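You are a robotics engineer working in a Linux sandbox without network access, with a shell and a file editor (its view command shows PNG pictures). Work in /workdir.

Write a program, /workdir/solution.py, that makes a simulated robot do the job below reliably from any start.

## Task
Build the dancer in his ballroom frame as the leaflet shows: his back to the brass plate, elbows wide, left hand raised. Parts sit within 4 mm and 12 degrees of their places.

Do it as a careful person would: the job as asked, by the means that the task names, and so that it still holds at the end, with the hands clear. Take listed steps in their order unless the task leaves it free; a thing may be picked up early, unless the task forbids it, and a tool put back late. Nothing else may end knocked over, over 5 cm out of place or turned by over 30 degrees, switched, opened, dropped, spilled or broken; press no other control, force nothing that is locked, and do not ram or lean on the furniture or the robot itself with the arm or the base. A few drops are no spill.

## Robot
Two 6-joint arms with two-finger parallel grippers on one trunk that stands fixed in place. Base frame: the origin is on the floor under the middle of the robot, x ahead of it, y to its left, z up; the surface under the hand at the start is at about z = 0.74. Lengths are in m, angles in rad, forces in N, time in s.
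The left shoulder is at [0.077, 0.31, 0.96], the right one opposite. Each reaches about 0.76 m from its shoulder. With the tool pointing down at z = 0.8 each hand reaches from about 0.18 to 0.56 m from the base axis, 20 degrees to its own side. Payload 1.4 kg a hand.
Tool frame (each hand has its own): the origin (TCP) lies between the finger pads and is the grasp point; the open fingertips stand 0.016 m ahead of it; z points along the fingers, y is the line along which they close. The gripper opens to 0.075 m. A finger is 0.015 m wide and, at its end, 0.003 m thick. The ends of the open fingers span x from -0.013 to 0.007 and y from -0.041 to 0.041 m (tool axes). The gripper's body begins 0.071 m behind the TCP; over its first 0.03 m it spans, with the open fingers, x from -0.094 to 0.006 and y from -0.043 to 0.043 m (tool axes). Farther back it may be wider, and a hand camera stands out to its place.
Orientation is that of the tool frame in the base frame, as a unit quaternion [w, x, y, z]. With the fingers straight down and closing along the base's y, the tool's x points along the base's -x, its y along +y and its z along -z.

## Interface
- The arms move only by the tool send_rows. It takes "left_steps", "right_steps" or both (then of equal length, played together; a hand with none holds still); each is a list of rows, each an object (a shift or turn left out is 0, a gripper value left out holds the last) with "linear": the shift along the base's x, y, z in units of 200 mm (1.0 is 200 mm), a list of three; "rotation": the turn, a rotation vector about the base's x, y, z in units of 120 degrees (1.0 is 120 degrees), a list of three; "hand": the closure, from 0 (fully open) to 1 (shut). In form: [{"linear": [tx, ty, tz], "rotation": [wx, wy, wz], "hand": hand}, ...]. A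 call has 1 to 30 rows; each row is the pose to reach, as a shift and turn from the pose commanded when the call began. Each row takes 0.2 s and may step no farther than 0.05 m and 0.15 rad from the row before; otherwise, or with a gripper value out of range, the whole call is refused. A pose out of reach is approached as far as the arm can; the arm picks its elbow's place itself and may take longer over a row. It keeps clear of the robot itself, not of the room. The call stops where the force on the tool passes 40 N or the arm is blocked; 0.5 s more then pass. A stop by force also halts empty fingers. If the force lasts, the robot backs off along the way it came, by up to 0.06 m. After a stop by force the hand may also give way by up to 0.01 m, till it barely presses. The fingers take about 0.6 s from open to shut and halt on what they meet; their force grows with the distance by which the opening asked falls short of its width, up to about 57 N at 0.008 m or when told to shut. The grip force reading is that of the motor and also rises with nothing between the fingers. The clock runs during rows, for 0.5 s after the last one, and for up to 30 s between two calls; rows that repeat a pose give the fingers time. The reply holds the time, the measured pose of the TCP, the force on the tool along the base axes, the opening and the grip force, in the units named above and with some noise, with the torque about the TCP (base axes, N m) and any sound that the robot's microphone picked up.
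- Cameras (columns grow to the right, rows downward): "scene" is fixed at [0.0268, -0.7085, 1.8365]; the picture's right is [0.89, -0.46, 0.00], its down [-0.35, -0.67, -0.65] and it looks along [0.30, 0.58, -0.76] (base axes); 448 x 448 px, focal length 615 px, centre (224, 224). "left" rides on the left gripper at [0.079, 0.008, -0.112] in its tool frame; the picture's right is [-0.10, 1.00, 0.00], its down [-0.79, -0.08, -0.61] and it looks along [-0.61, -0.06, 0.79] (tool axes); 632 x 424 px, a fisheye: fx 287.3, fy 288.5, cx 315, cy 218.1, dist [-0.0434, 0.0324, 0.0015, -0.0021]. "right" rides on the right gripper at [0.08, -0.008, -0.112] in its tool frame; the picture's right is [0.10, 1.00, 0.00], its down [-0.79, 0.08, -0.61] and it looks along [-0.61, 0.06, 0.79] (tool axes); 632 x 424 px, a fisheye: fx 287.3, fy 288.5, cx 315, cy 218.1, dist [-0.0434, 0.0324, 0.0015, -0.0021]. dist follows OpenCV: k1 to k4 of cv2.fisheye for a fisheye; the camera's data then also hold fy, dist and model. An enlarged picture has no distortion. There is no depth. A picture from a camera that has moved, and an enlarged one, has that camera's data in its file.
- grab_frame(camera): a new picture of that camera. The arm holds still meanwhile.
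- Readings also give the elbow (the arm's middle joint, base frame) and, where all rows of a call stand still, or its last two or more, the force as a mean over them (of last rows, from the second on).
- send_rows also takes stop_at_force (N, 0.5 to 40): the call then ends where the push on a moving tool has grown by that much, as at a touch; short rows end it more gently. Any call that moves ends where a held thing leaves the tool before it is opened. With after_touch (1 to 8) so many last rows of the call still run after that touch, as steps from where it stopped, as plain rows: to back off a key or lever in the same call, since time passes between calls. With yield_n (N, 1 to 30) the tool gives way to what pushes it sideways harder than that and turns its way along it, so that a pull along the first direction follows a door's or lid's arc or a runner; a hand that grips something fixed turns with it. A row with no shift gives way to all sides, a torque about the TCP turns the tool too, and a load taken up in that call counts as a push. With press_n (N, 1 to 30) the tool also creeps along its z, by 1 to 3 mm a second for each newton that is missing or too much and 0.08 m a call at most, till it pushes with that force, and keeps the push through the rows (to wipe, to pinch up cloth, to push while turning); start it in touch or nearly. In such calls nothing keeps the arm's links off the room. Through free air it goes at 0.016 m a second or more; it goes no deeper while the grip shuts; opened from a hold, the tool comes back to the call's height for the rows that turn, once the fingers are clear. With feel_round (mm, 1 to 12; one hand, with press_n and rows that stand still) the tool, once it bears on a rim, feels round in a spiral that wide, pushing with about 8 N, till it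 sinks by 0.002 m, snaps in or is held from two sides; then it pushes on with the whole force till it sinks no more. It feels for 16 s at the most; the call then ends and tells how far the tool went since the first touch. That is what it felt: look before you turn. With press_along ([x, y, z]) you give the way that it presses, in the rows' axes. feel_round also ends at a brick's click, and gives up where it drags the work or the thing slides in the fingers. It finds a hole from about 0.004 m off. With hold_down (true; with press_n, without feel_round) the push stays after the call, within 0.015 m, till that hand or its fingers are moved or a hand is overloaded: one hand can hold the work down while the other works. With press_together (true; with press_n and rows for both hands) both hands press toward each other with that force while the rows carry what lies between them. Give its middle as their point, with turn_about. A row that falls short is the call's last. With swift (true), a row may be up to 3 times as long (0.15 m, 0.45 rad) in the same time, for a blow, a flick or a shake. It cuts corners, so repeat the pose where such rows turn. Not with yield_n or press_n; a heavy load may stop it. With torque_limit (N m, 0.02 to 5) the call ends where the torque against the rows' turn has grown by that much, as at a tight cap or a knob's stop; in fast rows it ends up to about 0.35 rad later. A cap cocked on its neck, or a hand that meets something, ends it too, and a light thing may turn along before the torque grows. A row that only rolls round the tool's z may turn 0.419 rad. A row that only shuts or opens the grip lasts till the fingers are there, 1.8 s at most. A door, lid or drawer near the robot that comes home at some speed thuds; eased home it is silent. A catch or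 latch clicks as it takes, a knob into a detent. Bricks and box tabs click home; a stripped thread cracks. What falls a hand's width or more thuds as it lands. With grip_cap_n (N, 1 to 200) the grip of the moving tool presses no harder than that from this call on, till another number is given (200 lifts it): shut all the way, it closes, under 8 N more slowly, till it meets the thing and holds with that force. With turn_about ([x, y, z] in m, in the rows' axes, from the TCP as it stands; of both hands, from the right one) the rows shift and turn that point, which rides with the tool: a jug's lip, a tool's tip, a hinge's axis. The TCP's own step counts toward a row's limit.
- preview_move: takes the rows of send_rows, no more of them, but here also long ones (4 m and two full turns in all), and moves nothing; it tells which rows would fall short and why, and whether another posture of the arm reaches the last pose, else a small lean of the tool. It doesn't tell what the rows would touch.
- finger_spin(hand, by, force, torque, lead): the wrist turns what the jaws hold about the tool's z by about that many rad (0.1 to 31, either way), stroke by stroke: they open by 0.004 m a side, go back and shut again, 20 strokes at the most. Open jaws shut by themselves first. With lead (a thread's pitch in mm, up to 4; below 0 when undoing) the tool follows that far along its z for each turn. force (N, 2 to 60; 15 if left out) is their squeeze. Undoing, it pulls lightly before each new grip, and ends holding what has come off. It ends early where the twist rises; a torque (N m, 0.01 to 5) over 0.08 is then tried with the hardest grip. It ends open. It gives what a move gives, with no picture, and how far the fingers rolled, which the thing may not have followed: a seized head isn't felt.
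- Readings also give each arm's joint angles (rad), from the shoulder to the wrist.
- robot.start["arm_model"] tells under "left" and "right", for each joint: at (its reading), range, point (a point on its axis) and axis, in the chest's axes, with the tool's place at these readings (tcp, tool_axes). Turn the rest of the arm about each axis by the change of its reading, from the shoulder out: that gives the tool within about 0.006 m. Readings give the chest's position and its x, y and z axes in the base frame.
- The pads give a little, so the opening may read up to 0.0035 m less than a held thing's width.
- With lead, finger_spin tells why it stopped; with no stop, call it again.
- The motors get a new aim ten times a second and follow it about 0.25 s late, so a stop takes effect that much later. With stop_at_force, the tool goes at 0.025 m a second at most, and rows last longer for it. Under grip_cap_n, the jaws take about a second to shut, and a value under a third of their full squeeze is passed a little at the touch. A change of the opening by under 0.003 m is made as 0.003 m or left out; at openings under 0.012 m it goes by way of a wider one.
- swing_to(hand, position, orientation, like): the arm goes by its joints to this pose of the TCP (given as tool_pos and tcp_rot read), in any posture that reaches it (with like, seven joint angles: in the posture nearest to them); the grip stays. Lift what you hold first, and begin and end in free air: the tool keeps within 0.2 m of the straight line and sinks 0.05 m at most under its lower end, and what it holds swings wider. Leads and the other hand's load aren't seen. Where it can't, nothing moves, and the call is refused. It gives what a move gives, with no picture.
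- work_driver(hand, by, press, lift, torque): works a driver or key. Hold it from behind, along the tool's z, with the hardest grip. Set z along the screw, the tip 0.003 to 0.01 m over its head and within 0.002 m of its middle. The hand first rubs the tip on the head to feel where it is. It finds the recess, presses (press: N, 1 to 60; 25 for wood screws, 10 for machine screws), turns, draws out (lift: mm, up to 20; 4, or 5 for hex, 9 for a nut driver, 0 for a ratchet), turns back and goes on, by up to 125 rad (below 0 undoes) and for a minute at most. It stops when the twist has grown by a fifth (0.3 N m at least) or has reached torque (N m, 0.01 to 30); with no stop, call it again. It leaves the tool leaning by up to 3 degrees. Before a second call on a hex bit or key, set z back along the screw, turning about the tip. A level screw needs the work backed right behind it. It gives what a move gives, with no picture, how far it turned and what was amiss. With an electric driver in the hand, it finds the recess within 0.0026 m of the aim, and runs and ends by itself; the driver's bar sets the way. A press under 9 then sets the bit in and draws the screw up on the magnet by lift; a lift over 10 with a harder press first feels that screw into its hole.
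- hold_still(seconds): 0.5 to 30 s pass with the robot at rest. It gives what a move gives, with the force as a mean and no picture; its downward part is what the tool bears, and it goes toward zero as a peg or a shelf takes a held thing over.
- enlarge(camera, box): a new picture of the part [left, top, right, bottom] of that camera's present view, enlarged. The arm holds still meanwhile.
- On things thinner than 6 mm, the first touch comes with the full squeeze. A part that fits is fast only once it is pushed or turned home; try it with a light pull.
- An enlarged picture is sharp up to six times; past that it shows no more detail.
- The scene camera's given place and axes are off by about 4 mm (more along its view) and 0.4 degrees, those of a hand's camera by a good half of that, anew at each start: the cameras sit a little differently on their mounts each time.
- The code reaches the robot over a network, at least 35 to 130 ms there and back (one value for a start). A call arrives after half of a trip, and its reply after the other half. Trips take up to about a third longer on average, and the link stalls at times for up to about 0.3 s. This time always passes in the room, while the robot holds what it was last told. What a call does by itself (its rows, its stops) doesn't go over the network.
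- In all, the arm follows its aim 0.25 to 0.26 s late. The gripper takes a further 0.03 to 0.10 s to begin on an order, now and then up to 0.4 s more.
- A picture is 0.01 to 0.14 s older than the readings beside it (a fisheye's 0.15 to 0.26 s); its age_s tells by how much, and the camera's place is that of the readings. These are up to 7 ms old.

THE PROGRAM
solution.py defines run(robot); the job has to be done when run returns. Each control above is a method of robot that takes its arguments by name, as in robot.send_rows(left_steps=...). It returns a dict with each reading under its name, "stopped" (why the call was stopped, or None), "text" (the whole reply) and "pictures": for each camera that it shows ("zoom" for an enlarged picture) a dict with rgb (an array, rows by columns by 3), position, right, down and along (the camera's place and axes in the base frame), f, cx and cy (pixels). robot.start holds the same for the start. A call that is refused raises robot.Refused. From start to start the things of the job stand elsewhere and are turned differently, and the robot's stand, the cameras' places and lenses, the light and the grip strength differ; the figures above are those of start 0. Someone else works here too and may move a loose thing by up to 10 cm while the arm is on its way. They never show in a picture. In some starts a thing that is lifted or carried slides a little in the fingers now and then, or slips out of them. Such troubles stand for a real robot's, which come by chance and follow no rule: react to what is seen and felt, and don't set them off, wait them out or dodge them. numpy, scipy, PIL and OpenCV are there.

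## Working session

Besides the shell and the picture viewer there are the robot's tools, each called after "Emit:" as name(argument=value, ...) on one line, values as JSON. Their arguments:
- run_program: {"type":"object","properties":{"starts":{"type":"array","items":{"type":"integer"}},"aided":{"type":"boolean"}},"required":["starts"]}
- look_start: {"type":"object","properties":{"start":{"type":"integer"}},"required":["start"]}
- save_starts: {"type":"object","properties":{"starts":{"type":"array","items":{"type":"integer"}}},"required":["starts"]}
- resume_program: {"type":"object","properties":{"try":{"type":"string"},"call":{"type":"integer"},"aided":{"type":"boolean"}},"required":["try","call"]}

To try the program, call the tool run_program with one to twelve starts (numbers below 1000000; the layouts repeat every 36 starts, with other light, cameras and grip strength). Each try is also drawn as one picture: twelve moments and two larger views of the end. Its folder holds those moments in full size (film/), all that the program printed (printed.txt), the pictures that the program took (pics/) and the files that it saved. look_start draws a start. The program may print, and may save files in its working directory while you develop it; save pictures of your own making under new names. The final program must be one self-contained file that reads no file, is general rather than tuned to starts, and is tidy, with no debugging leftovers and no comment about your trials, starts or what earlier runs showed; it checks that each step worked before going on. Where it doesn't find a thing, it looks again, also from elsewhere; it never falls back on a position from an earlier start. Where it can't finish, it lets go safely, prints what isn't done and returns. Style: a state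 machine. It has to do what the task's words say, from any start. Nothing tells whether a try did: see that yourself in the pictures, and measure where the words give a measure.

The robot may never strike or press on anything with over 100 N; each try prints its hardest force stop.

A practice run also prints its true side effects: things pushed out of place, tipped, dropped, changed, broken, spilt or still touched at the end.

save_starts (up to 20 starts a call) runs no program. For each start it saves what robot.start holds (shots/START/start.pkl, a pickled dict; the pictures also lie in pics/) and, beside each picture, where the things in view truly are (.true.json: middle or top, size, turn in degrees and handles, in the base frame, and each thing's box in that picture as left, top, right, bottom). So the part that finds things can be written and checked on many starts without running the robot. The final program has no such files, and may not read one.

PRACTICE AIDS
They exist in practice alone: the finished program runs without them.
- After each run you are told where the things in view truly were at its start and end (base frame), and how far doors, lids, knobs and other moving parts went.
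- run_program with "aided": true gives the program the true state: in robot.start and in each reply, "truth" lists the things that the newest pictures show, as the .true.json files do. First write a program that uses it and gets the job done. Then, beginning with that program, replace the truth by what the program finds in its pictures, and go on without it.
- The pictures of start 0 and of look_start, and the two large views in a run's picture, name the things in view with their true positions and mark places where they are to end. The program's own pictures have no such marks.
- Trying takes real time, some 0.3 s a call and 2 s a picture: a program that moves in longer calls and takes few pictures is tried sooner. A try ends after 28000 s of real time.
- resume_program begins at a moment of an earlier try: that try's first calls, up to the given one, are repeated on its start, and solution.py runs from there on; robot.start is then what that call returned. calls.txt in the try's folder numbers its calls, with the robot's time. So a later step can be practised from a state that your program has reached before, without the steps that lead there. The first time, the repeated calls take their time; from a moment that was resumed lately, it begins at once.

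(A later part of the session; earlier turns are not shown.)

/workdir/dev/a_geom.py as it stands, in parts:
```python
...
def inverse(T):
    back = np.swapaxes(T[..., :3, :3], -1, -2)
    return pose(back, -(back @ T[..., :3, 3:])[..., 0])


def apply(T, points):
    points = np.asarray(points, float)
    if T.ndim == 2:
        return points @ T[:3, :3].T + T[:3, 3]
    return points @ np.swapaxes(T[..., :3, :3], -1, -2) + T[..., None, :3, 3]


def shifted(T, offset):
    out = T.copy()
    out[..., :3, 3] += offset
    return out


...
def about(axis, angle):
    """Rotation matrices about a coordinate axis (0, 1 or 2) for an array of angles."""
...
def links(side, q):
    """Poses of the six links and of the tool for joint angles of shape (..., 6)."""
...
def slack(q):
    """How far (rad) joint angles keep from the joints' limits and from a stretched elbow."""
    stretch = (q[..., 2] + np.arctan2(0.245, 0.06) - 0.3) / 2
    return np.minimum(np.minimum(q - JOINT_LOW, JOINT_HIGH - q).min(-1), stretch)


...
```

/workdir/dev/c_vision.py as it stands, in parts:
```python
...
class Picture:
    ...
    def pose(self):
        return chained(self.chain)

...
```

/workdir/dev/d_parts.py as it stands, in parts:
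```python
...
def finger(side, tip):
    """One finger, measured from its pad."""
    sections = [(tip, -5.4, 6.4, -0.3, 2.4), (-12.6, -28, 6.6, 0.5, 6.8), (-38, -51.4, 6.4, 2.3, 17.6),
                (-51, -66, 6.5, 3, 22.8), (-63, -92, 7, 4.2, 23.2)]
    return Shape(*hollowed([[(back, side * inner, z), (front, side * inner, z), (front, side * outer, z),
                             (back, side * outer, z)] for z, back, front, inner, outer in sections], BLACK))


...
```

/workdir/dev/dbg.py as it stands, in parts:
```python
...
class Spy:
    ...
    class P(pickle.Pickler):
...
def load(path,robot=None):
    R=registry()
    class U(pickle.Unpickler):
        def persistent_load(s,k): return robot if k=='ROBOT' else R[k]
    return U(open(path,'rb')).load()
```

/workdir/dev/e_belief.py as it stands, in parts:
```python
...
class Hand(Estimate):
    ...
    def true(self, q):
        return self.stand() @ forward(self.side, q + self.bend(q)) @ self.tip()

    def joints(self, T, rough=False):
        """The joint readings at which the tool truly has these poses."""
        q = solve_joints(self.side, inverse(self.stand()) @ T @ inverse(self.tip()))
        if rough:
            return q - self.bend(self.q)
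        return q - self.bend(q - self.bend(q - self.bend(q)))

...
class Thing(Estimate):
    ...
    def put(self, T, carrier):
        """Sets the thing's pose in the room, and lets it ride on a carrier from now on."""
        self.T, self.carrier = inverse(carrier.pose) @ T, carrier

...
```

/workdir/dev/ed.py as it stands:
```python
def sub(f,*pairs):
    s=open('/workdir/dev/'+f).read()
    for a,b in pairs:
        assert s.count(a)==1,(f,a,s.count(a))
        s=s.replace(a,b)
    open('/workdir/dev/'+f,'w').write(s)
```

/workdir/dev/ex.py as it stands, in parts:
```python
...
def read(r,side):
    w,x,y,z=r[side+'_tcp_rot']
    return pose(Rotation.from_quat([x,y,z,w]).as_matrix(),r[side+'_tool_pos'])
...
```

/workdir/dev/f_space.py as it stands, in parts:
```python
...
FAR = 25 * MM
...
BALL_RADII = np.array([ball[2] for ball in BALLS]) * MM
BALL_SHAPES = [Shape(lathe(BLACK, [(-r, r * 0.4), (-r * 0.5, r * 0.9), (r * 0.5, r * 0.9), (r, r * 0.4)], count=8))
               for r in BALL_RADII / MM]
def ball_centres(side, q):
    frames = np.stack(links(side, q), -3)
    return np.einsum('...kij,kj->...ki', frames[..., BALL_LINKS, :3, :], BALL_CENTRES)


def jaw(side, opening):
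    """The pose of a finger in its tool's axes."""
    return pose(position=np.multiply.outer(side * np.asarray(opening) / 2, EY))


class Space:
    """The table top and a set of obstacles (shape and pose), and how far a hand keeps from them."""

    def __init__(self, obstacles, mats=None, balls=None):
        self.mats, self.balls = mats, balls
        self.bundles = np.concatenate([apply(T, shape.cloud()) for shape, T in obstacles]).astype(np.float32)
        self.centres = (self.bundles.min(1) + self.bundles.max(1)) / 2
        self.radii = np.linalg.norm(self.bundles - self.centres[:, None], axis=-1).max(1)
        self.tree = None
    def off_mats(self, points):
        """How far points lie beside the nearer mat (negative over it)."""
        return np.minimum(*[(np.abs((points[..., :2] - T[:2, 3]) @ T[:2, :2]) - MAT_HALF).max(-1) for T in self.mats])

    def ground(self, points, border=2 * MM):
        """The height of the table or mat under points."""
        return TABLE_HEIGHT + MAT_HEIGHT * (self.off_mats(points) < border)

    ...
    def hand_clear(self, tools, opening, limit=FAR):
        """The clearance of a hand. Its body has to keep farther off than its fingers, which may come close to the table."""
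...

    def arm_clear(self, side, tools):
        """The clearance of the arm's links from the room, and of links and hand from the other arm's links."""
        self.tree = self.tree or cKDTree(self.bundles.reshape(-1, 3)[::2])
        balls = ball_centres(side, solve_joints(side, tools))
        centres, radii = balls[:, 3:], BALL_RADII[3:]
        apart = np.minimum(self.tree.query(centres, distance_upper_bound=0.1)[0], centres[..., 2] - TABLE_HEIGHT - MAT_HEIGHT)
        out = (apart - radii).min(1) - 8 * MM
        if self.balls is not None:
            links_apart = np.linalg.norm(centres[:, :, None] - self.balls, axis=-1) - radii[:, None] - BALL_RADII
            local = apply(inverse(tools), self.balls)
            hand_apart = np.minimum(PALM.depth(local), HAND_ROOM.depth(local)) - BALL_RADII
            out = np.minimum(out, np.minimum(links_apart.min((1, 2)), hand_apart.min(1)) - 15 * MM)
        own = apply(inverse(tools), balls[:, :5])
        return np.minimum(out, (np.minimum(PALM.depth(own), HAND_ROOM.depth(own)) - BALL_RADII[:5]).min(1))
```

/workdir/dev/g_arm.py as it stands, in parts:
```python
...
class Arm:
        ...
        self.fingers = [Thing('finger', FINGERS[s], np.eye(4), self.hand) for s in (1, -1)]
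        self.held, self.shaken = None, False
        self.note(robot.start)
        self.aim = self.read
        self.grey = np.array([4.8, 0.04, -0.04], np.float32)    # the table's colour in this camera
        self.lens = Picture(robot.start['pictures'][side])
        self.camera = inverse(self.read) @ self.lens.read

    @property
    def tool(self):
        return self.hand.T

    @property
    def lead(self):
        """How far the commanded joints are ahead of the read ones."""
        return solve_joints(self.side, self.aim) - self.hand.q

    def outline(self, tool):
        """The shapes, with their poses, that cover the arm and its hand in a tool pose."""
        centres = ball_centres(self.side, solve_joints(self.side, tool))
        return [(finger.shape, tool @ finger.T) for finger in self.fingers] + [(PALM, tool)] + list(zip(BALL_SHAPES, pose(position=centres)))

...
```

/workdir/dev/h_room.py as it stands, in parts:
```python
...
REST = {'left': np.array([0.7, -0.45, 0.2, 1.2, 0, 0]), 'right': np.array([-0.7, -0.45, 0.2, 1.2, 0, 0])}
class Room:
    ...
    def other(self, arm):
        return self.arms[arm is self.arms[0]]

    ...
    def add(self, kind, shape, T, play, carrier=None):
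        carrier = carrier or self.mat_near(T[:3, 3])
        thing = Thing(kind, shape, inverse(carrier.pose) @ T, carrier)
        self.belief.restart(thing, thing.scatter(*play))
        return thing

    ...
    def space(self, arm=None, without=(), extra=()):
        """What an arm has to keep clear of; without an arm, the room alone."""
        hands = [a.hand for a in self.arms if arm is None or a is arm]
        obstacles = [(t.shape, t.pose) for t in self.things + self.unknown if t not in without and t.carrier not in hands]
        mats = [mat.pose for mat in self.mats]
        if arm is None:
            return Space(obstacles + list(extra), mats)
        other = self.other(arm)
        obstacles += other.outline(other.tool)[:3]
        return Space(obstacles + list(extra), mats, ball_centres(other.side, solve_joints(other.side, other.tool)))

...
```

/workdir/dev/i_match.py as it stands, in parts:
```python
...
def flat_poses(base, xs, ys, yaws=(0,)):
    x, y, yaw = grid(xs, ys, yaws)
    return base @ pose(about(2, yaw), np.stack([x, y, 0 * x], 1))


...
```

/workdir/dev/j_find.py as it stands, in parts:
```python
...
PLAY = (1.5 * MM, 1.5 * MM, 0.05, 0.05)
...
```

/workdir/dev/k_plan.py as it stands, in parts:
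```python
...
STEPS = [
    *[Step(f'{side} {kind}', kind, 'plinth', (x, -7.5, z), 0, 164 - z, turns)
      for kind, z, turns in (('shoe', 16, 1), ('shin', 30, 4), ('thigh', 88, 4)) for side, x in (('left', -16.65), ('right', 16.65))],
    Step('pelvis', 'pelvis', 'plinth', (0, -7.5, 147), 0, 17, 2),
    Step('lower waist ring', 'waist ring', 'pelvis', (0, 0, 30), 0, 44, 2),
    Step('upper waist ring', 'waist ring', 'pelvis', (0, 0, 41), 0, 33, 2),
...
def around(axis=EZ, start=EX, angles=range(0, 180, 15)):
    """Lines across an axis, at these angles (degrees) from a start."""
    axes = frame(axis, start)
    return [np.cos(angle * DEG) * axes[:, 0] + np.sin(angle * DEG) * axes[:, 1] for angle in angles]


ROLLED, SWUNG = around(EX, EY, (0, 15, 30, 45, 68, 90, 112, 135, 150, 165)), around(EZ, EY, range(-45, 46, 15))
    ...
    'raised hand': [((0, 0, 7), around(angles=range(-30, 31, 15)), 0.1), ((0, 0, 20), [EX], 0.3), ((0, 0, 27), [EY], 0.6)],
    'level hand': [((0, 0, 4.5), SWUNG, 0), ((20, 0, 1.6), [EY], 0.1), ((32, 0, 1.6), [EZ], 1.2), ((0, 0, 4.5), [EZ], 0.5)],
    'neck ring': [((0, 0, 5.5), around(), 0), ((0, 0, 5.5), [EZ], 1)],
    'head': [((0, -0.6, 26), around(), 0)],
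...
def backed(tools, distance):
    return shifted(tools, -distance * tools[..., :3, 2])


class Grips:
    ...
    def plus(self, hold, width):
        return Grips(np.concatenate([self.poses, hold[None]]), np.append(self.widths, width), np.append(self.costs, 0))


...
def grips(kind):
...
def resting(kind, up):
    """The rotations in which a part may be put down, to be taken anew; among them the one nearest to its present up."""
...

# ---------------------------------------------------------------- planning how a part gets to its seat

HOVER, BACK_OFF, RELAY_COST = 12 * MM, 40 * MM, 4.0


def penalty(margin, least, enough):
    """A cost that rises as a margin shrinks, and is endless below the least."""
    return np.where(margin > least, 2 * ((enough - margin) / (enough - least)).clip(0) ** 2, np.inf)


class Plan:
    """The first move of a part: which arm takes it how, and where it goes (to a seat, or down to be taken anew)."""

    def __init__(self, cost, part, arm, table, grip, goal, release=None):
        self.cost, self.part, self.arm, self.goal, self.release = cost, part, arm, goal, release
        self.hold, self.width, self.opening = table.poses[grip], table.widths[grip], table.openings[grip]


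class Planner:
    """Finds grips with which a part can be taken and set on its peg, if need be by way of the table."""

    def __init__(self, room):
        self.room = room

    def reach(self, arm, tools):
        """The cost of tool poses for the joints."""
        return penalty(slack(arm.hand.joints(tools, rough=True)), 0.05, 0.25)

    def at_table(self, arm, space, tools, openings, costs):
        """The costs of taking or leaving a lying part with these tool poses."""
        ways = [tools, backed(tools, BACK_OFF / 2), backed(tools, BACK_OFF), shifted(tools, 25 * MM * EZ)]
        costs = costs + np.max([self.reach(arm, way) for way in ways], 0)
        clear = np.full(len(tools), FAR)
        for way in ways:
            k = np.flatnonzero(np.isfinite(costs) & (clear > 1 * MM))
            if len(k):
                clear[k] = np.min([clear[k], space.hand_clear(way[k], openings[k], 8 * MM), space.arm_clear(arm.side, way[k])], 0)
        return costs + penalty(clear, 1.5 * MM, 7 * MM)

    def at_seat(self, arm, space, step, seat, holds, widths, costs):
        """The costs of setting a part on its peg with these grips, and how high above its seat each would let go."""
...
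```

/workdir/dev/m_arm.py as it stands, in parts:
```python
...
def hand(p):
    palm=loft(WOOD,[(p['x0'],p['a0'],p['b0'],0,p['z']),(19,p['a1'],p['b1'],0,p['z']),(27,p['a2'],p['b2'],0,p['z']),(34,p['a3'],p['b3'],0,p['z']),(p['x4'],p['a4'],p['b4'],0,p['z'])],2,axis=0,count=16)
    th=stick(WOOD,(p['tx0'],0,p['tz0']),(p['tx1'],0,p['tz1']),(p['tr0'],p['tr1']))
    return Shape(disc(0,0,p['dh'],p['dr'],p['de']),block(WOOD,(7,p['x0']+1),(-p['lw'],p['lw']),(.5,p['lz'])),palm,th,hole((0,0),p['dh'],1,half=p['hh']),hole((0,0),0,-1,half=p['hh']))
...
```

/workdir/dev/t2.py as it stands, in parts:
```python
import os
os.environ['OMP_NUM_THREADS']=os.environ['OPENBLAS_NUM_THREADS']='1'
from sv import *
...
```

Emit:
run_program(starts=[0,2,3,15,16,17])

```text
start 0: the program ran to its end; ended at 111 s after 112 calls; force stops 0; side effects: none; picture: runs/015_start0/film.png
truly, at the start (base frame, m): figure plinth middle [0.384, 0.175, 0.822], turned -106.0 degrees; toy shoe middle [0.278, 0.451, 0.753], turned -116.0 degrees; toy shoe middle [0.339, 0.007, 0.755], turned -5.0 degrees; pelvis block middle [0.54, 0.38, 0.785], turned -90.0 degrees; chest block middle [0.54, -0.025, 0.795], turned -90.0 degrees; waist ring middle [0.368, 0.556, 0.751], turned 71.0 degrees; waist ring middle [0.277, -0.161, 0.751], turned -46.0 degrees; left scapula middle [0.44, 0.348, 0.754], turned -11.0 degrees; right scapula middle [0.457, -0.018, 0.775], turned -90.0 degrees; upper arm middle [0.388, 0.392, 0.757], turned 90.0 degrees; upper arm middle [0.388, -0.027, 0.757], turned -90.0 degrees; raised forearm middle [0.459, 0.464, 0.777], turned -169.0 degrees; level forearm middle [0.352, -0.214, 0.749], turned -6.0 degrees; raised hand middle [0.459, 0.541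, 0.766], turned 88.0 degrees; level hand middle [0.422, -0.187, 0.758], turned 45.0 degrees; neck ring middle [0.377, 0.463, 0.753], turned -58.0 degrees
truly, at the end (base frame, m): figure plinth middle [0.384, 0.175, 0.822], turned -106.0 degrees; toy shoe middle [0.278, 0.451, 0.753], turned -116.0 degrees; toy shoe middle [0.339, 0.007, 0.755], turned -5.0 degrees; pelvis block middle [0.54, 0.38, 0.785], turned -90.0 degrees; chest block middle [0.54, -0.025, 0.795], turned -90.0 degrees; waist ring middle [0.368, 0.556, 0.751], turned 71.0 degrees; waist ring middle [0.277, -0.161, 0.751], turned -46.0 degrees; left scapula middle [0.44, 0.348, 0.754], turned -11.0 degrees; right scapula middle [0.457, -0.018, 0.775], turned -90.0 degrees; upper arm middle [0.388, 0.392, 0.757], turned 90.0 degrees; upper arm middle [0.388, -0.027, 0.757], turned -90.0 degrees; raised forearm middle [0.459, 0.464, 0.777], turned -169.0 degrees; level forearm middle [0.352, -0.214, 0.749], turned -6.0 degrees; raised hand middle [0.459, 0.541, 0.766], turned 88.0 degrees; level hand middle [0.422, -0.187, 0.758], turned 45.0 degrees; neck ring middle [0.377, 0.463, 0.753], turned -58.0 degrees

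start 2: the program ran to its end; ended at 103 s after 111 calls; force stops 0; side effects: none; picture: runs/015_start2/film.png
truly, at the start (base frame, m): figure plinth middle [0.409, 0.163, 0.822], turned -91.0 degrees; toy shoe middle [0.278, 0.34, 0.752], turned -20.0 degrees; toy shoe middle [0.322, 0.012, 0.755], turned 178.0 degrees; pelvis block middle [0.53, 0.365, 0.785], turned 162.0 degrees; chest block middle [0.558, -0.025, 0.795], turned 99.0 degrees; waist ring middle [0.32, 0.44, 0.753], turned -90.0 degrees; waist ring middle [0.269, -0.147, 0.75], turned -48.0 degrees; left scapula middle [0.423, 0.383, 0.754], turned -93.0 degrees; right scapula middle [0.504, 0.037, 0.759], turned 65.0 degrees; upper arm middle [0.428, 0.314, 0.749], turned -167.0 degrees; upper arm middle [0.388, -0.027, 0.757], turned -90.0 degrees; raised forearm middle [0.397, 0.574, 0.769], turned 14.0 degrees; level forearm middle [0.474, -0.213, 0.749], turned -107.0 degrees; raised hand middle [0.505, 0.43, 0.766], turned 167.0 degrees; level hand middle [0.373, -0.209, 0.751], turned -99.0 degrees; neck ring middle [0.344, 0.593, 0.745], turned -69.0 degrees
truly, at the end (base frame, m): figure plinth middle [0.409, 0.163, 0.822], turned -91.0 degrees; toy shoe middle [0.278, 0.34, 0.752], turned -20.0 degrees; toy shoe middle [0.322, 0.012, 0.755], turned 178.0 degrees; pelvis block middle [0.53, 0.365, 0.785], turned 162.0 degrees; chest block middle [0.558, -0.025, 0.795], turned 99.0 degrees; waist ring middle [0.32, 0.44, 0.753], turned -90.0 degrees; waist ring middle [0.269, -0.147, 0.75], turned -48.0 degrees; left scapula middle [0.423, 0.383, 0.754], turned -93.0 degrees; right scapula middle [0.504, 0.037, 0.759], turned 65.0 degrees; upper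 arm middle [0.428, 0.314, 0.749], turned -167.0 degrees; upper arm middle [0.388, -0.027, 0.757], turned -90.0 degrees; raised forearm middle [0.397, 0.574, 0.769], turned 14.0 degrees; level forearm middle [0.474, -0.213, 0.749], turned -107.0 degrees; raised hand middle [0.505, 0.43, 0.766], turned 167.0 degrees; level hand middle [0.373, -0.209, 0.751], turned -99.0 degrees; neck ring middle [0.344, 0.593, 0.745], turned -69.0 degrees

start 3: the program ran to its end; ended at 120 s after 114 calls; force stops 0; side effects: none; picture: runs/015_start3/film.png
truly, at the start (base frame, m): figure plinth middle [0.338, 0.177, 0.822], turned -12.0 degrees; toy shoe middle [0.204, 0.344, 0.755], turned 73.0 degrees; toy shoe middle [0.197, 0.005, 0.755], turned -115.0 degrees; pelvis block middle [0.492, 0.381, 0.782], turned -143.0 degrees; chest block middle [0.44, -0.01, 0.795], turned -88.0 degrees; waist ring middle [0.222, 0.439, 0.753], turned -90.0 degrees; waist ring middle [0.223, -0.069, 0.753], turned -88.0 degrees; left scapula middle [0.23, 0.246, 0.746], turned 163.0 degrees; right scapula middle [0.357, -0.006, 0.775], turned -88.0 degrees; upper arm middle [0.29, 0.391, 0.757], turned 90.0 degrees; upper arm middle [0.288, -0.019, 0.757], turned -88.0 degrees; raised forearm middle [0.351, 0.534, 0.777], turned 176.0 degrees; level forearm middle [0.326, -0.208, 0.749], turned -136.0 degrees; raised hand middle [0.383, 0.582, 0.758], turned 29.0 degrees; level hand middle [0.177, -0.121, 0.747], turned -97.0 degrees; neck ring middle [0.21, 0.586, 0.745], turned -58.0 degrees
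truly, at the end (base frame, m): figure plinth middle [0.338, 0.177, 0.822], turned -12.0 degrees; toy shoe middle [0.204, 0.344, 0.755], turned 73.0 degrees; toy shoe middle [0.197, 0.005, 0.755], turned -115.0 degrees; pelvis block middle [0.492, 0.381, 0.782], turned -143.0 degrees; chest block middle [0.44, -0.01, 0.795], turned -88.0 degrees; waist ring middle [0.222, 0.439, 0.753], turned -90.0 degrees; waist ring middle [0.223, -0.069, 0.753], turned -88.0 degrees; left scapula middle [0.23, 0.246, 0.746], turned 163.0 degrees; right scapula middle [0.357, -0.006, 0.775], turned -88.0 degrees; upper arm middle [0.29, 0.391, 0.757], turned 90.0 degrees; upper arm middle [0.288, -0.019, 0.757], turned -88.0 degrees; raised forearm middle [0.351, 0.534, 0.777], turned 176.0 degrees; level forearm middle [0.326, -0.208, 0.749], turned -136.0 degrees; raised hand middle [0.383, 0.582, 0.758], turned 29.0 degrees; level hand middle [0.177, -0.121, 0.747], turned -97.0 degrees; neck ring middle [0.21, 0.586, 0.745], turned -58.0 degrees

start 15: the program ran to its end; ended at 114 s after 118 calls; force stops 0; side effects: none; picture: runs/015_start15/film.png
truly, at the start (base frame, m): figure plinth middle [0.392, 0.163, 0.822], turned 32.0 degrees; toy shoe middle [0.231, 0.379, 0.754], turned -60.0 degrees; toy shoe middle [0.44, 0.033, 0.751], turned 91.0 degrees; pelvis block middle [0.479, 0.394, 0.785], turned 60.0 degrees; chest block middle [0.598, -0.048, 0.761], turned -97.0 degrees; waist ring middle [0.265, 0.592, 0.745], turned -19.0 degrees; waist ring middle [0.545, -0.13, 0.745], turned 107.0 degrees; left scapula middle [0.257, 0.295, 0.746], turned 114.0 degrees; right scapula middle [0.407, -0.018, 0.775], turned -90.0 degrees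; upper arm middle [0.412, 0.299, 0.749], turned -17.0 degrees; upper arm middle [0.338, -0.027, 0.757], turned -90.0 degrees; raised forearm middle [0.427, 0.552, 0.769], turned -94.0 degrees; level forearm middle [0.27, -0.069, 0.757], turned -139.0 degrees; raised hand middle [0.292, 0.475, 0.766], turned 49.0 degrees; level hand middle [0.284, -0.138, 0.761], turned -156.0 degrees; neck ring middle [0.38, 0.45, 0.753], turned -102.0 degrees
truly, at the end (base frame, m): figure plinth middle [0.392, 0.163, 0.822], turned 32.0 degrees; toy shoe middle [0.231, 0.379, 0.754], turned -60.0 degrees; toy shoe middle [0.44, 0.033, 0.751], turned 91.0 degrees; pelvis block middle [0.479, 0.394, 0.785], turned 60.0 degrees; chest block middle [0.598, -0.048, 0.761], turned -97.0 degrees; waist ring middle [0.265, 0.592, 0.745], turned -19.0 degrees; waist ring middle [0.545, -0.13, 0.745], turned 107.0 degrees; left scapula middle [0.257, 0.295, 0.746], turned 114.0 degrees; right scapula middle [0.407, -0.018, 0.775], turned -90.0 degrees; upper arm middle [0.412, 0.299, 0.749], turned -17.0 degrees; upper arm middle [0.338, -0.027, 0.757], turned -90.0 degrees; raised forearm middle [0.427, 0.552, 0.769], turned -94.0 degrees; level forearm middle [0.27, -0.069, 0.757], turned -139.0 degrees; raised hand middle [0.292, 0.475, 0.766], turned 49.0 degrees; level hand middle [0.284, -0.138, 0.761], turned -156.0 degrees; neck ring middle [0.38, 0.45, 0.753], turned -102.0 degrees

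start 16: the program ran to its end; ended at 120 s after 113 calls; force stops 0; side effects: none; picture: runs/015_start16/film.png
truly, at the start (base frame, m): figure plinth middle [0.452, 0.183, 0.822], turned -90.0 degrees; toy shoe middle [0.326, 0.422, 0.753], turned -58.0 degrees; toy shoe middle [0.404, -0.035, 0.755], turned 1.0 degrees; pelvis block middle [0.623, 0.367, 0.785], turned -54.0 degrees; chest block middle [0.644, -0.017, 0.792], turned 166.0 degrees; waist ring middle [0.429, 0.593, 0.745], turned -149.0 degrees; waist ring middle [0.5, -0.178, 0.753], turned 61.0 degrees; left scapula middle [0.483, 0.326, 0.746], turned 52.0 degrees; right scapula middle [0.4, 0.022, 0.754], turned -66.0 degrees; upper arm middle [0.409, 0.349, 0.757], turned 148.0 degrees; upper arm middle [0.438, -0.027, 0.757], turned -91.0 degrees; raised forearm middle [0.543, 0.582, 0.769], turned 74.0 degrees; level forearm middle [0.317, -0.092, 0.75], turned 86.0 degrees; raised hand middle [0.369, 0.578, 0.758], turned 20.0 degrees; level hand middle [0.38, -0.125, 0.759], turned -73.0 degrees; neck ring middle [0.565, 0.446, 0.753], turned 73.0 degrees
truly, at the end (base frame, m): figure plinth middle [0.452, 0.183, 0.822], turned -90.0 degrees; toy shoe middle [0.326, 0.422, 0.753], turned -58.0 degrees; toy shoe middle [0.404, -0.035, 0.755], turned 1.0 degrees; pelvis block middle [0.623, 0.367, 0.785], turned -54.0 degrees; chest block middle [0.644, -0.017, 0.792], turned 166.0 degrees; waist ring middle [0.429, 0.593, 0.745], turned -149.0 degrees; waist ring middle [0.5, -0.178, 0.753], turned 61.0 degrees; left scapula middle [0.483, 0.326, 0.746], turned 52.0 degrees; right scapula middle [0.4, 0.022, 0.754], turned -66.0 degrees; upper arm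 middle [0.409, 0.349, 0.757], turned 148.0 degrees; upper arm middle [0.438, -0.027, 0.757], turned -91.0 degrees; raised forearm middle [0.543, 0.582, 0.769], turned 74.0 degrees; level forearm middle [0.317, -0.092, 0.75], turned 86.0 degrees; raised hand middle [0.369, 0.578, 0.758], turned 20.0 degrees; level hand middle [0.38, -0.125, 0.759], turned -73.0 degrees; neck ring middle [0.565, 0.446, 0.753], turned 73.0 degrees

start 17: the program ran to its end; ended at 105 s after 115 calls; force stops 0; side effects: none; picture: runs/015_start17/film.png
truly, at the start (base frame, m): figure plinth middle [0.351, 0.141, 0.822], turned 50.0 degrees; toy shoe middle [0.244, 0.323, 0.747], turned 89.0 degrees; toy shoe middle [0.211, 0.033, 0.753], turned 16.0 degrees; pelvis block middle [0.425, 0.314, 0.78], turned -5.0 degrees; chest block middle [0.555, -0.008, 0.757], turned 95.0 degrees; waist ring middle [0.266, 0.522, 0.753], turned 83.0 degrees; waist ring middle [0.363, -0.182, 0.753], turned -69.0 degrees; left scapula middle [0.341, 0.316, 0.745], turned -109.0 degrees; right scapula middle [0.357, -0.018, 0.775], turned -90.0 degrees; upper arm middle [0.288, 0.392, 0.757], turned 90.0 degrees; upper arm middle [0.288, -0.027, 0.757], turned -90.0 degrees; raised forearm middle [0.176, 0.601, 0.749], turned 20.0 degrees; level forearm middle [0.345, -0.102, 0.757], turned 1.0 degrees; raised hand middle [0.255, 0.582, 0.758], turned -70.0 degrees; level hand middle [0.186, -0.217, 0.751], turned -167.0 degrees; neck ring middle [0.349, 0.532, 0.753], turned -19.0 degrees
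truly, at the end (base frame, m): figure plinth middle [0.351, 0.141, 0.822], turned 50.0 degrees; toy shoe middle [0.211, 0.033, 0.753], turned 16.0 degrees; pelvis block middle [0.425, 0.314, 0.78], turned -5.0 degrees; chest block middle [0.555, -0.008, 0.757], turned 95.0 degrees; waist ring middle [0.266, 0.522, 0.753], turned 83.0 degrees; waist ring middle [0.363, -0.182, 0.753], turned -69.0 degrees; left scapula middle [0.341, 0.316, 0.745], turned -109.0 degrees; right scapula middle [0.357, -0.018, 0.775], turned -90.0 degrees; upper arm middle [0.288, 0.392, 0.757], turned 90.0 degrees; upper arm middle [0.288, -0.027, 0.757], turned -90.0 degrees; raised forearm middle [0.176, 0.601, 0.749], turned 20.0 degrees; level forearm middle [0.345, -0.102, 0.757], turned 1.0 degrees; raised hand middle [0.255, 0.582, 0.758], turned -70.0 degrees; level hand middle [0.186, -0.217, 0.751], turned -167.0 degrees; neck ring middle [0.349, 0.532, 0.753], turned -19.0 degrees; toy head middle [0.512, -0.126, 0.756], turned 114.0 degrees
```

```bash
cd /workdir/dev; cat ../runs/015_start*/log.txt | cut -c1-70; python - <<'E'
s=open('k_plan.py').read()
a=s.index("# ---------------------------------------------------------------- planning how")
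s=s[:a]+'''# ---------------------------------------------------------------- planning how a part gets to its seat

STAND_OFF, BACK_OFF, LIFT, THREADED = 30 * MM, 40 * MM, 25 * MM, 9 * MM
REGRIP_COST, DETOUR_COST = 4.0, 14.0    # of one more grip, and of a way on that isn't known yet


def penalty(margin, least, enough):
    """A cost that rises as a margin shrinks, and is endless below the least."""
    return np.where(margin > least, 2 * ((enough - margin) / (enough - least)).clip(0) ** 2, np.inf)


def varied(poses, costs, count):
    """The numbers of cheap poses that differ from each other."""
    costs, chosen = costs.copy(), []
    while len(chosen) < count and np.isfinite(costs.min()):
        chosen.append(costs.argmin())
        shift, angle = gap(poses, poses[chosen[-1]])
        costs += (1 - shift / 0.015 - angle / 0.7).clip(0) * 2
        costs[chosen[-1]] = np.inf
    return chosen


class Plan:
    """The next move of a part: which arm holds it how, and where it goes.
    way 'seat': the goal is a seat in the bearer's axes, and the fingers let go at the release height above it.
    way 'table' or 'air': the goal is a pose in the room, in which the part is taken anew."""

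    def __init__(self, cost, part, arm, table, grip, way, goal, release=0.0):
        self.cost, self.part, self.arm, self.way, self.goal, self.release = cost, part, arm, way, goal, release
        self.hold, self.width, self.opening = table.poses[grip], table.widths[grip], table.openings[grip]


class Planner:
    """Finds grips with which a part can be taken and set on its peg, if need be by way of the table or of the other hand."""

    def __init__(self, room):
        self.room = room

    def reach(self, arm, tools):
        """The cost of tool poses for the joints."""
        return penalty(slack(arm.hand.joints(tools, rough=True)), 0.05, 0.25)

    def at_rest(self, arm, space, tools, openings, costs):
        """The costs of taking or leaving a part with these tool poses."""
        ways = [tools, backed(tools, BACK_OFF / 2), backed(tools, BACK_OFF), shifted(tools, LIFT * EZ)]
        costs = costs + np.max([self.reach(arm, way) for way in ways], 0)
        clear = np.full(len(tools), FAR)
        for way in ways[:4 if space.balls is None else 3]:
            k = np.flatnonzero(np.isfinite(costs) & (clear > 1 * MM))
            if len(k):
                clear[k] = np.min([clear[k], space.hand_clear(way[k], openings[k], 8 * MM), space.arm_clear(arm.side, way[k])], 0)
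        return costs + penalty(clear, 1.5 * MM, 7 * MM)

    def at_seat(self, arm, space, step, seat, table, costs):
        """The costs of setting a part on its peg with each grip, and how high above its seat each would let go."""
        def tools_at(height, k):
            return shifted(seat, height * EZ) @ table.poses[k]

        alive, best, release = np.flatnonzero(np.isfinite(costs)), np.full(len(costs), np.inf), np.zeros(len(costs))
        clear, strain = np.full(len(costs), 8 * MM), np.zeros(len(costs))
        least = max(step.length - THREADED, 1.5 * MM)
        for height in [step.length + STAND_OFF, step.length + 8 * MM, step.length, *np.linspace(least, 1.5 * MM, int(least / 0.012) + 2)]:
            strain[alive] = np.maximum(strain[alive], self.reach(arm, tools_at(height, alive)))
            alive = alive[np.isfinite(strain[alive]) & (clear[alive] > 1 * MM)]
            if not len(alive):
                break
            tools, widths = tools_at(height, alive), table.widths[alive]
            clear[alive] = np.min([clear[alive], space.hand_clear(tools, widths, 8 * MM), space.arm_clear(arm.side, tools)], 0)
            if height <= least:
                free = np.min([clear[alive]] + [space.hand_clear(backed(tools, d), widths + 7 * MM, 8 * MM)
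                                                for d in (0, 0.012, 0.025, BACK_OFF)], 0)
                cost = penalty(free, 1 * MM, 6 * MM) + np.maximum(strain[alive], self.reach(arm, backed(tools, BACK_OFF))) \\
                    + height / 0.025 + (height / 0.04) ** 2
                better = cost < best[alive]
                best[alive[better]], release[alive[better]] = cost[better], height
        return costs + best, release

    def taking(self, arm, part, table):
        """The cost for an arm to come to hold the part with each grip."""
        room, holder = self.room, self.room.holder(part)
        if arm is holder:
            return np.append(np.full(len(table.poses) - 1, np.inf), 0)
        leaving = [item for d in (0, BACK_OFF / 2) for item in hand_outline(backed(holder.tool, d), holder.opening + 8 * MM)] if holder else []
        space = room.space(arm if holder else None, without=[part], extra=leaving)
        return self.at_rest(arm, space, part.pose @ table.poses, table.openings, table.costs + 2 * bool(holder))

    def plan(self, part, step, bearer, avoid=()):
        """The cheapest plan for a part, or None. avoid: arms and grips that didn't work."""
        room, table, holder = self.room, grips(part.kind), self.room.holder(part)
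        space = room.space(without=[part])
        if holder:
            table = table.plus(inverse(part.T), holder.opening + 1 * MM)
        taking = np.array([self.taking(arm, part, table) for arm in room.arms])
        if not np.isfinite(taking.min()):
            return None
        dislike = np.zeros_like(taking)
        for arm, hold in avoid:
            shift, angle = gap(table.poses, hold)
            dislike[room.arms.index(arm)] += 2 * ((shift < 12 * MM) & (angle < 25 * DEG))

        def seating(wanted):
            found = np.array([[self.at_seat(arm, space, step, bearer.pose @ seat, table, costs) for seat in step.seats]
                              for arm, costs in zip(room.arms, np.where(wanted, dislike, np.inf))])
            return found[:, :, 0].min(1), found[:, :, 0].argmin(1), found[:, :, 1]

        direct, which, release = seating(taking < taking.min() + REGRIP_COST)
        side, grip = np.unravel_index((taking + direct).argmin(), direct.shape)
        plans = [Plan(taking[side, grip] + direct[side, grip], part, room.arms[side], table, grip, 'seat',
                      step.seats[which[side, grip]], release[side, which[side, grip], grip])]
        if plans[0].cost > taking.min() + REGRIP_COST + 1:
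            onward = np.minimum(seating(True)[0], DETOUR_COST) + dislike + table.costs + REGRIP_COST
            plans += self.by_air(part, space, table, taking + dislike, onward) + self.by_table(part, space, table, taking + dislike, onward)
        best = min(plans, key=lambda plan: plan.cost)
        return best if np.isfinite(best.cost) else None

    def by_air(self, part, space, table, taking, onward):
        """Plans in which the other hand takes the part over."""
        pairs = []
        for side in (0, 1):
            lasts = np.array(varied(table.poses, onward[1 - side], 120))
            for first in varied(table.poses, taking[side], 10):
                giver = Space([item for d, more in ((0, 0), (0, 8 * MM), (BACK_OFF / 2, 8 * MM))
                               for item in hand_outline(backed(table.poses[first], d), table.widths[first] + more)])
                clear = np.min([giver.hand_clear(backed(table.poses[lasts], d), table.openings[lasts], 9 * MM) for d in (0, 0.02)], 0)
                costs = taking[side, first] + onward[1 - side, lasts] + penalty(clear, 3 * MM, 8 * MM)
                pairs += [(costs[k], side, first, lasts[k]) for k in np.argsort(costs)[:3] if np.isfinite(costs[k])]
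        for cost, side, first, last in sorted(pairs)[:12]:
            meeting = self.meeting(self.room.arms[side], space, table.poses[[first, last]], table.openings[last])
            if meeting is not None:
                return [Plan(cost, part, self.room.arms[side], table, first, 'air', meeting)]
        return []

    def meeting(self, giver, space, holds, opening):
        """A pose for a part in which two hands can hold it at once, or None."""
        room, count = self.room, 20000
        arms = giver, room.other(giver)
        places = pose(Rotation.random(count, room.random).as_matrix(), room.random.uniform((0.26, -0.2, 0.84), (0.45, 0.25, 1.12), (count, 3)))
        costs = 4 * places[:, 2, 3] + sum(self.reach(arm, backed(places @ hold, d)) for arm, hold in zip(arms, holds) for d in (0, BACK_OFF))
        for k in np.argsort(costs)[:min(150, np.isfinite(costs).sum())]:
            tools = places[k] @ holds
            ways = [np.stack([tool, backed(tool, BACK_OFF)]) for tool in tools]
            if all(min(space.hand_clear(way, opening).min(), space.arm_clear(arm.side, way, ball_centres(other.side, other.hand.joints(tool))).min())
                   > 18 * MM for arm, other, way, tool in zip(arms, arms[::-1], ways, tools[::-1])):
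                return places[k]
        return None

    def places(self, part, space):
        """Poses in which a part might be put down on free places of the table."""
        room, shape = self.room, part.shape
        spots = flat_poses(room.table.T, np.arange(-0.12, 0.25, 0.015), np.arange(-0.45, 0.46, 0.015))[:, :3, 3]
        spots[:, 2] = space.ground(spots)
        points = space.bundles.reshape(-1, 3)
        points = points[(points[:, 2] > TABLE_HEIGHT + MAT_HEIGHT + 0.5 * MM) & (points[:, 2] < 1.1)]
        low = points[:, 2] < TABLE_HEIGHT + 0.05
        free = np.min([cKDTree(points[low, :2]).query(spots[:, :2])[0], cKDTree(points[~low, :2]).query(spots[:, :2])[0] - 0.035,
                       np.abs(space.off_mats(spots)) + 0.012], 0) - shape.radius
        chosen = []
        for want in ((0.3, 0.02), (0.4, 0.0), (0.33, -0.14), (0.4, 0.2), (0.38, 0.36), (0.3, 0.3)):
            merit = np.minimum(free, 0.05) - 0.25 * np.linalg.norm(spots[:, :2] - want, axis=1)
            merit[free < 0.015] = -np.inf
            if np.isfinite(merit.max()):
                chosen.append(merit.argmax())
                free[np.linalg.norm(spots - spots[chosen[-1]], axis=1) < 0.03] = 0
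        rotations = (about(2, np.arange(12) * 30 * DEG) @ resting(part.kind, part.pose[2, :3])[:, None]).reshape(-1, 3, 3)
        offsets = -rotations @ shape.middle
        offsets[:, 2] = -(rotations[:, 2] @ shape.hull.T).min(1)
        return pose(rotations, spots[chosen][:, None] + offsets).reshape(-1, 4, 4)

    def by_table(self, part, space, table, taking, onward):
        """Plans in which the part is put down first. The costs of a place are guessed low, and checked once it looks best."""
        arms, places, checked = self.room.arms, self.places(part, space), set()
        costs = np.full((2, len(places), len(table.poses)), np.inf, np.float32)
        useful = np.flatnonzero((taking.min(0) < taking.min() + 6) | (onward.min(0) < onward.min() + 6))
        for p, place in enumerate(places):
            k = useful[table.poses[useful, :3, 2] @ place[2, :3] < -0.3]
            k = k[apply(place @ table.poses[k], PALM.hull)[..., 2].min(1) > space.ground(place[:3, 3]) + 5 * MM]
            for side, arm in enumerate(arms):
                costs[side, p, k] = self.reach(arm, place @ table.poses[k])
        for _ in range(80 if len(places) else 0):
            total = taking[:, None] + costs + (costs + onward[:, None]).min((0, 2))[:, None]
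            side, p, grip = np.unravel_index(total.argmin(), total.shape)
            if not np.isfinite(total.min()):
                break
            if p in checked:
                return [Plan(total.min(), part, arms[side], table, grip, 'table', places[p])]
            checked.add(p)
            for side, arm in enumerate(arms):
                costs[side, p] = self.at_rest(arm, space, places[p] @ table.poses, table.openings, np.where(np.isfinite(costs[side, p]), 0, np.inf))
        return []
'''
open('k_plan.py','w').write(s)
from ed import sub
sub('f_space.py',
('''class Space:''','''def hand_outline(tool, opening):
    """The shapes of a hand, with their poses."""
    return [(FINGERS[side], tool @ jaw(side, opening)) for side in (1, -1)] + [(PALM, tool)]


class Space:'''),
('''    def arm_clear(self, side, tools):
        """The clearance of the arm's links from the room, and of links and hand from the other arm's links."""
''','''    def arm_clear(self, side, tools, others=None):
        """The clearance of the arm's links from the room, and of links and hand from the balls of the other arm."""
        others = self.balls if others is None else others
'''),
('''        if self.balls is not None:
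            links_apart = np.linalg.norm(centres[:, :, None] - self.balls, axis=-1) - radii[:, None] - BALL_RADII
            local = apply(inverse(tools), self.balls)
''','''        if others is not None:
            links_apart = np.linalg.norm(centres[:, :, None] - others, axis=-1) - radii[:, None] - BALL_RADII
            local = apply(inverse(tools), others)
'''))
sub('g_arm.py',("        return [(finger.shape, tool @ finger.T) for finger in self.fingers] + [(PALM, tool)] + list(zip(BALL_SHAPES, pose(position=centres)))","        return hand_outline(tool, self.opening) + list(zip(BALL_SHAPES, pose(position=centres)))"))
sub('h_room.py',("        obstacles += other.outline(other.tool)[:3]\n","        obstacles += hand_outline(other.tool, other.opening)\n"),
('''    @property
    def things(self):''','''    def holder(self, part):
        return next((arm for arm in self.arms if arm.held is part), None)

    @property
    def things(self):'''))
sub('k_plan.py',
("'neck ring': [((0, 0, 5.5), around(), 0), ((0, 0, 5.5), [EZ], 1)]","'neck ring': [((0, 0, 5.5), around(), 0), ((0, 0, 7.5), around(), 0.3), ((0, 0, 5.5), [EZ], 1)]"),
("'level hand': [((0, 0, 4.5), SWUNG, 0), ((20, 0, 1.6), [EY], 0.1),","'level hand': [((0, 0, 5), SWUNG, 0.3), ((20, 0, 1.6), [EY], 0), ((26, 0, 3), [EY], 0.3),"),
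)
E
cat > t5.py <<'E'
import os
os.environ['OMP_NUM_THREADS']=os.environ['OPENBLAS_NUM_THREADS']='1'
from sv import *
from k_plan import *
def lean(T): return np.degrees(np.arccos(-T[2,2]))
def setq(arm,q): arm.hand.q=q;arm.hand.T=arm.hand.true(q)
for S in map(int,sys.argv[1:]):
    F=dbg.load(f'/workdir/runs/015_start{S}/room.pkl');R=F.room;P=Planner(R);built={'plinth':R.plinth};loose=list(R.parts);n=0;T0=time.time()
    print('start',S,R.plinth.pose[:2,3])
    for step in STEPS:
        o='';t=time.time();part=None
        for a in R.arms: setq(a,REST[a.side]);a.held=None
        if not [p for p in loose if p.kind==step.kind]: print('  MISSING',step.name);R.parts.append(R.add(step.kind,SHAPES[step.kind],built[step.bearer].pose@step.seat,PLAY));built[step.name]=R.parts[-1];continue
        for hop in range(5):
            plans=[P.plan(p,step,built[step.bearer]) for p in ([part] if part else loose) if p.kind==step.kind];plans=[p for p in plans if p]
            if not plans:
                o+=' NONE';part=part or [p for p in loose if p.kind==step.kind][0];break
            pl=min(plans,key=lambda p:p.cost);part=pl.part;n+=1
            o+=f' [{pl.arm.side[0]} c{pl.cost:.1f} w{pl.width*1000:.0f} lean{lean(part.pose@pl.hold):.0f}'
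            for a in R.arms: setq(a,REST[a.side]);a.held=None
            if pl.way=='table': part.put(pl.goal,R.table);o+=f'>{lean(part.pose@pl.hold):.0f} table]'
            elif pl.way=='air':
                setq(pl.arm,pl.arm.hand.joints(pl.goal@pl.hold));pl.arm.opening=pl.width-.001;part.put(pl.goal,pl.arm.hand);pl.arm.held=part;o+=f' air{pl.goal[:3,3]}]'
            else: o+=f'>{lean(built[step.bearer].pose@pl.goal@pl.hold):.0f} rel{pl.release*1000:.0f}]';break
        else: o+=' LOOP'
        part.put(built[step.bearer].pose@step.seat,R.plinth);built[step.name]=part;loose.remove(part)
        print(f'  {step.name:17s}{time.time()-t:3.0f}s',o,flush=True)
    print('transfers',n,'time',time.time()-T0)
E
(python t5.py 0 2 3 > /tmp/a.txt 2>&1 &  python t5.py 15 16 17 > /tmp/b.txt 2>&1; wait); grep -E "NONE|MISS|\] \[|start|transf|Error|line" /tmp/a.txt /tmp/b.txt | cut -c12-
```

```text
[112 t=111 real=372 cpu=67 mem=337] 80 20 ['chest', 'head', 'left scap
[118 t=113 real=353 cpu=67 mem=351] 86 20 ['chest', 'head', 'left scap
[113 t=119 real=372 cpu=68 mem=343] 82 20 ['chest', 'head', 'left scap
[115 t=105 real=368 cpu=67 mem=343] 84 20 ['chest', 'head', 'left scap
[111 t=102 real=346 cpu=68 mem=346] 81 20 ['chest', 'head', 'left scap
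[114 t=119 real=363 cpu=76 mem=382] 82 20 ['chest', 'head', 'left scap
start 0 [0.38 0.17]
  right shoe         4s  [l c7.4 w21 lean1>0 table] [l c2.2 w21 lean0>0 rel24]
  left scapula       2s  [l c8.7 w4 lean44>46 table] [r c3.2 w36 lean15>60 rel15]
  level forearm      6s  [r c5.7 w19 lean1>0 table] [l c1.1 w17 lean30>30 rel2]
  level hand         5s  [r c5.9 w10 lean7>30 table] [l c1.0 w10 lean47>30 rel2]
transfers 24 time 51.696500301361084
start 2 [0.41 0.16]
  right shoe         4s  [l c8.2 w21 lean26>15 table] [l c3.1 w21 lean0>0 rel24]
  chest              4s  [l c4.5 w6 lean60 air[0.31 0.11 0.91]] [r c2.1 w41 lean74>90 rel2]
  left scapula       2s  [l c8.4 w4 lean4>4 table] [r c3.1 w36 lean15>60 rel15]
  right scapula      2s  [l c6.3 w4 lean15 air[ 0.41 -0.12  0.99]] [r c3.0 w36 lean89>60 rel15]
  level forearm      6s  [r c6.3 w19 lean30>30 table] [l c1.2 w17 lean30>30 rel2]
  head               4s  [l c4.1 w37 lean30>30 table] [l c0.1 w31 lean30>30 rel2]
transfers 26 time 54.73243236541748
start 3 [0.34 0.18]
  left scapula       0s  NONE
  level forearm      7s  [r c5.5 w22 lean1 air[ 0.41 -0.13  0.84]] [l c2.6 w18 lean60>90 rel2]
  raised hand       15s  [l c18.9 w13 lean0>0 table] [l c7.9 w19 lean0 air[0.28 0.1  1.03]] [r c3.8 w14 lean57>105 rel2]
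  level hand         0s  NONE
  head               5s  [r c4.1 w37 lean0>0 table] [l c0.1 w37 lean30>30 rel2]
transfers 22 time 107.36026978492737
start 15 [0.39 0.16]
  right shoe         3s  [l c10.3 w21 lean17>30 table] [l c4.3 w21 lean45>45 rel47]
  upper waist ring   7s  [r c6.1 w49 lean14 air[ 0.39 -0.05  1.11]] [l c2.6 w33 lean63>45 rel9]
  chest              5s  [r c5.7 w6 lean38 air[ 0.34 -0.19  0.84]] [l c2.1 w41 lean51>45 rel2]
  left scapula       3s  [l c6.0 w4 lean5 air[ 0.27 -0.06  0.99]] [r c2.8 w36 lean76>90 rel8]
  right scapula      9s  [l c18.3 w19 lean45 air[ 0.39 -0.09  0.97]] [r c9.3 w36 lean60>29 table] [r c2.4 w36 lean15>60 rel15]
  level forearm      6s  [r c4.8 w19 lean0 air[ 0.31 -0.19  0.84]] [l c2.2 w17 lean30>90 rel2]
  level hand         3s  [l c7.1 w9 lean53>32 table] [l c0.6 w10 lean16>30 rel2]
  head               5s  [r c4.3 w35 lean15>15 table] [l c0.2 w31 lean30>30 rel2]
transfers 29 time 109.26766419410706
start 16 [0.45 0.18]
  left shoe          9s  [l c9.5 w21 lean14>0 table] [l c4.7 w51 lean15>15 rel24]
  right shoe         8s  [r c10.8 w21 lean1 air[0.38 0.21 0.94]] [l c7.0 w51 lean64>60 rel47]
  left scapula      13s  [l c19.6 w4 lean16>17 table] [l c18.5 w36 lean4>4 table] [l c18.5 w36 lean4>4 table] [l c18.5 w36 lean4>4 table] [l c18.5 w36 lean4>4 table] LOOP
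  right scapula      4s  [l c6.0 w4 lean46 air[0.29 0.03 1.03]] [r c2.8 w36 lean91>90 rel8]
transfers 27 time 50.68441891670227
start 17 [0.36 0.14]
  right shoe         4s  [l c10.2 w21 lean4>15 table] [l c4.3 w21 lean45>45 rel47]
  chest              3s  [l c8.5 w64 lean33 air[ 0.41 -0.08  0.86]] [r c2.1 w41 lean73>90 rel2]
  left scapula       1s  [l c7.0 w19 lean29 air[ 0.3  -0.11  0.84]] [r c3.0 w36 lean43>90 rel8]
  right scapula     12s  [l c18.3 w19 lean31 air[ 0.38 -0.19  0.88]] [l c18.0 w19 lean45>13 table] [l c18.3 w19 lean28>28 table] [l c18.3 w19 lean28>28 table] [l c18.3 w19 lean28>28 table] LOOP
  level forearm      8s  [l c5.1 w19 lean1>0 table] [l c0.6 w17 lean30>30 rel2]
  level hand         5s  [r c6.1 w10 lean30>32 table] [l c1.1 w9 lean16>30 rel2]
  head               2s  [r c4.5 w31 lean31>35 table] [l c0.3 w31 lean21>90 rel2]
transfers 30 time 84.59440445899963
```

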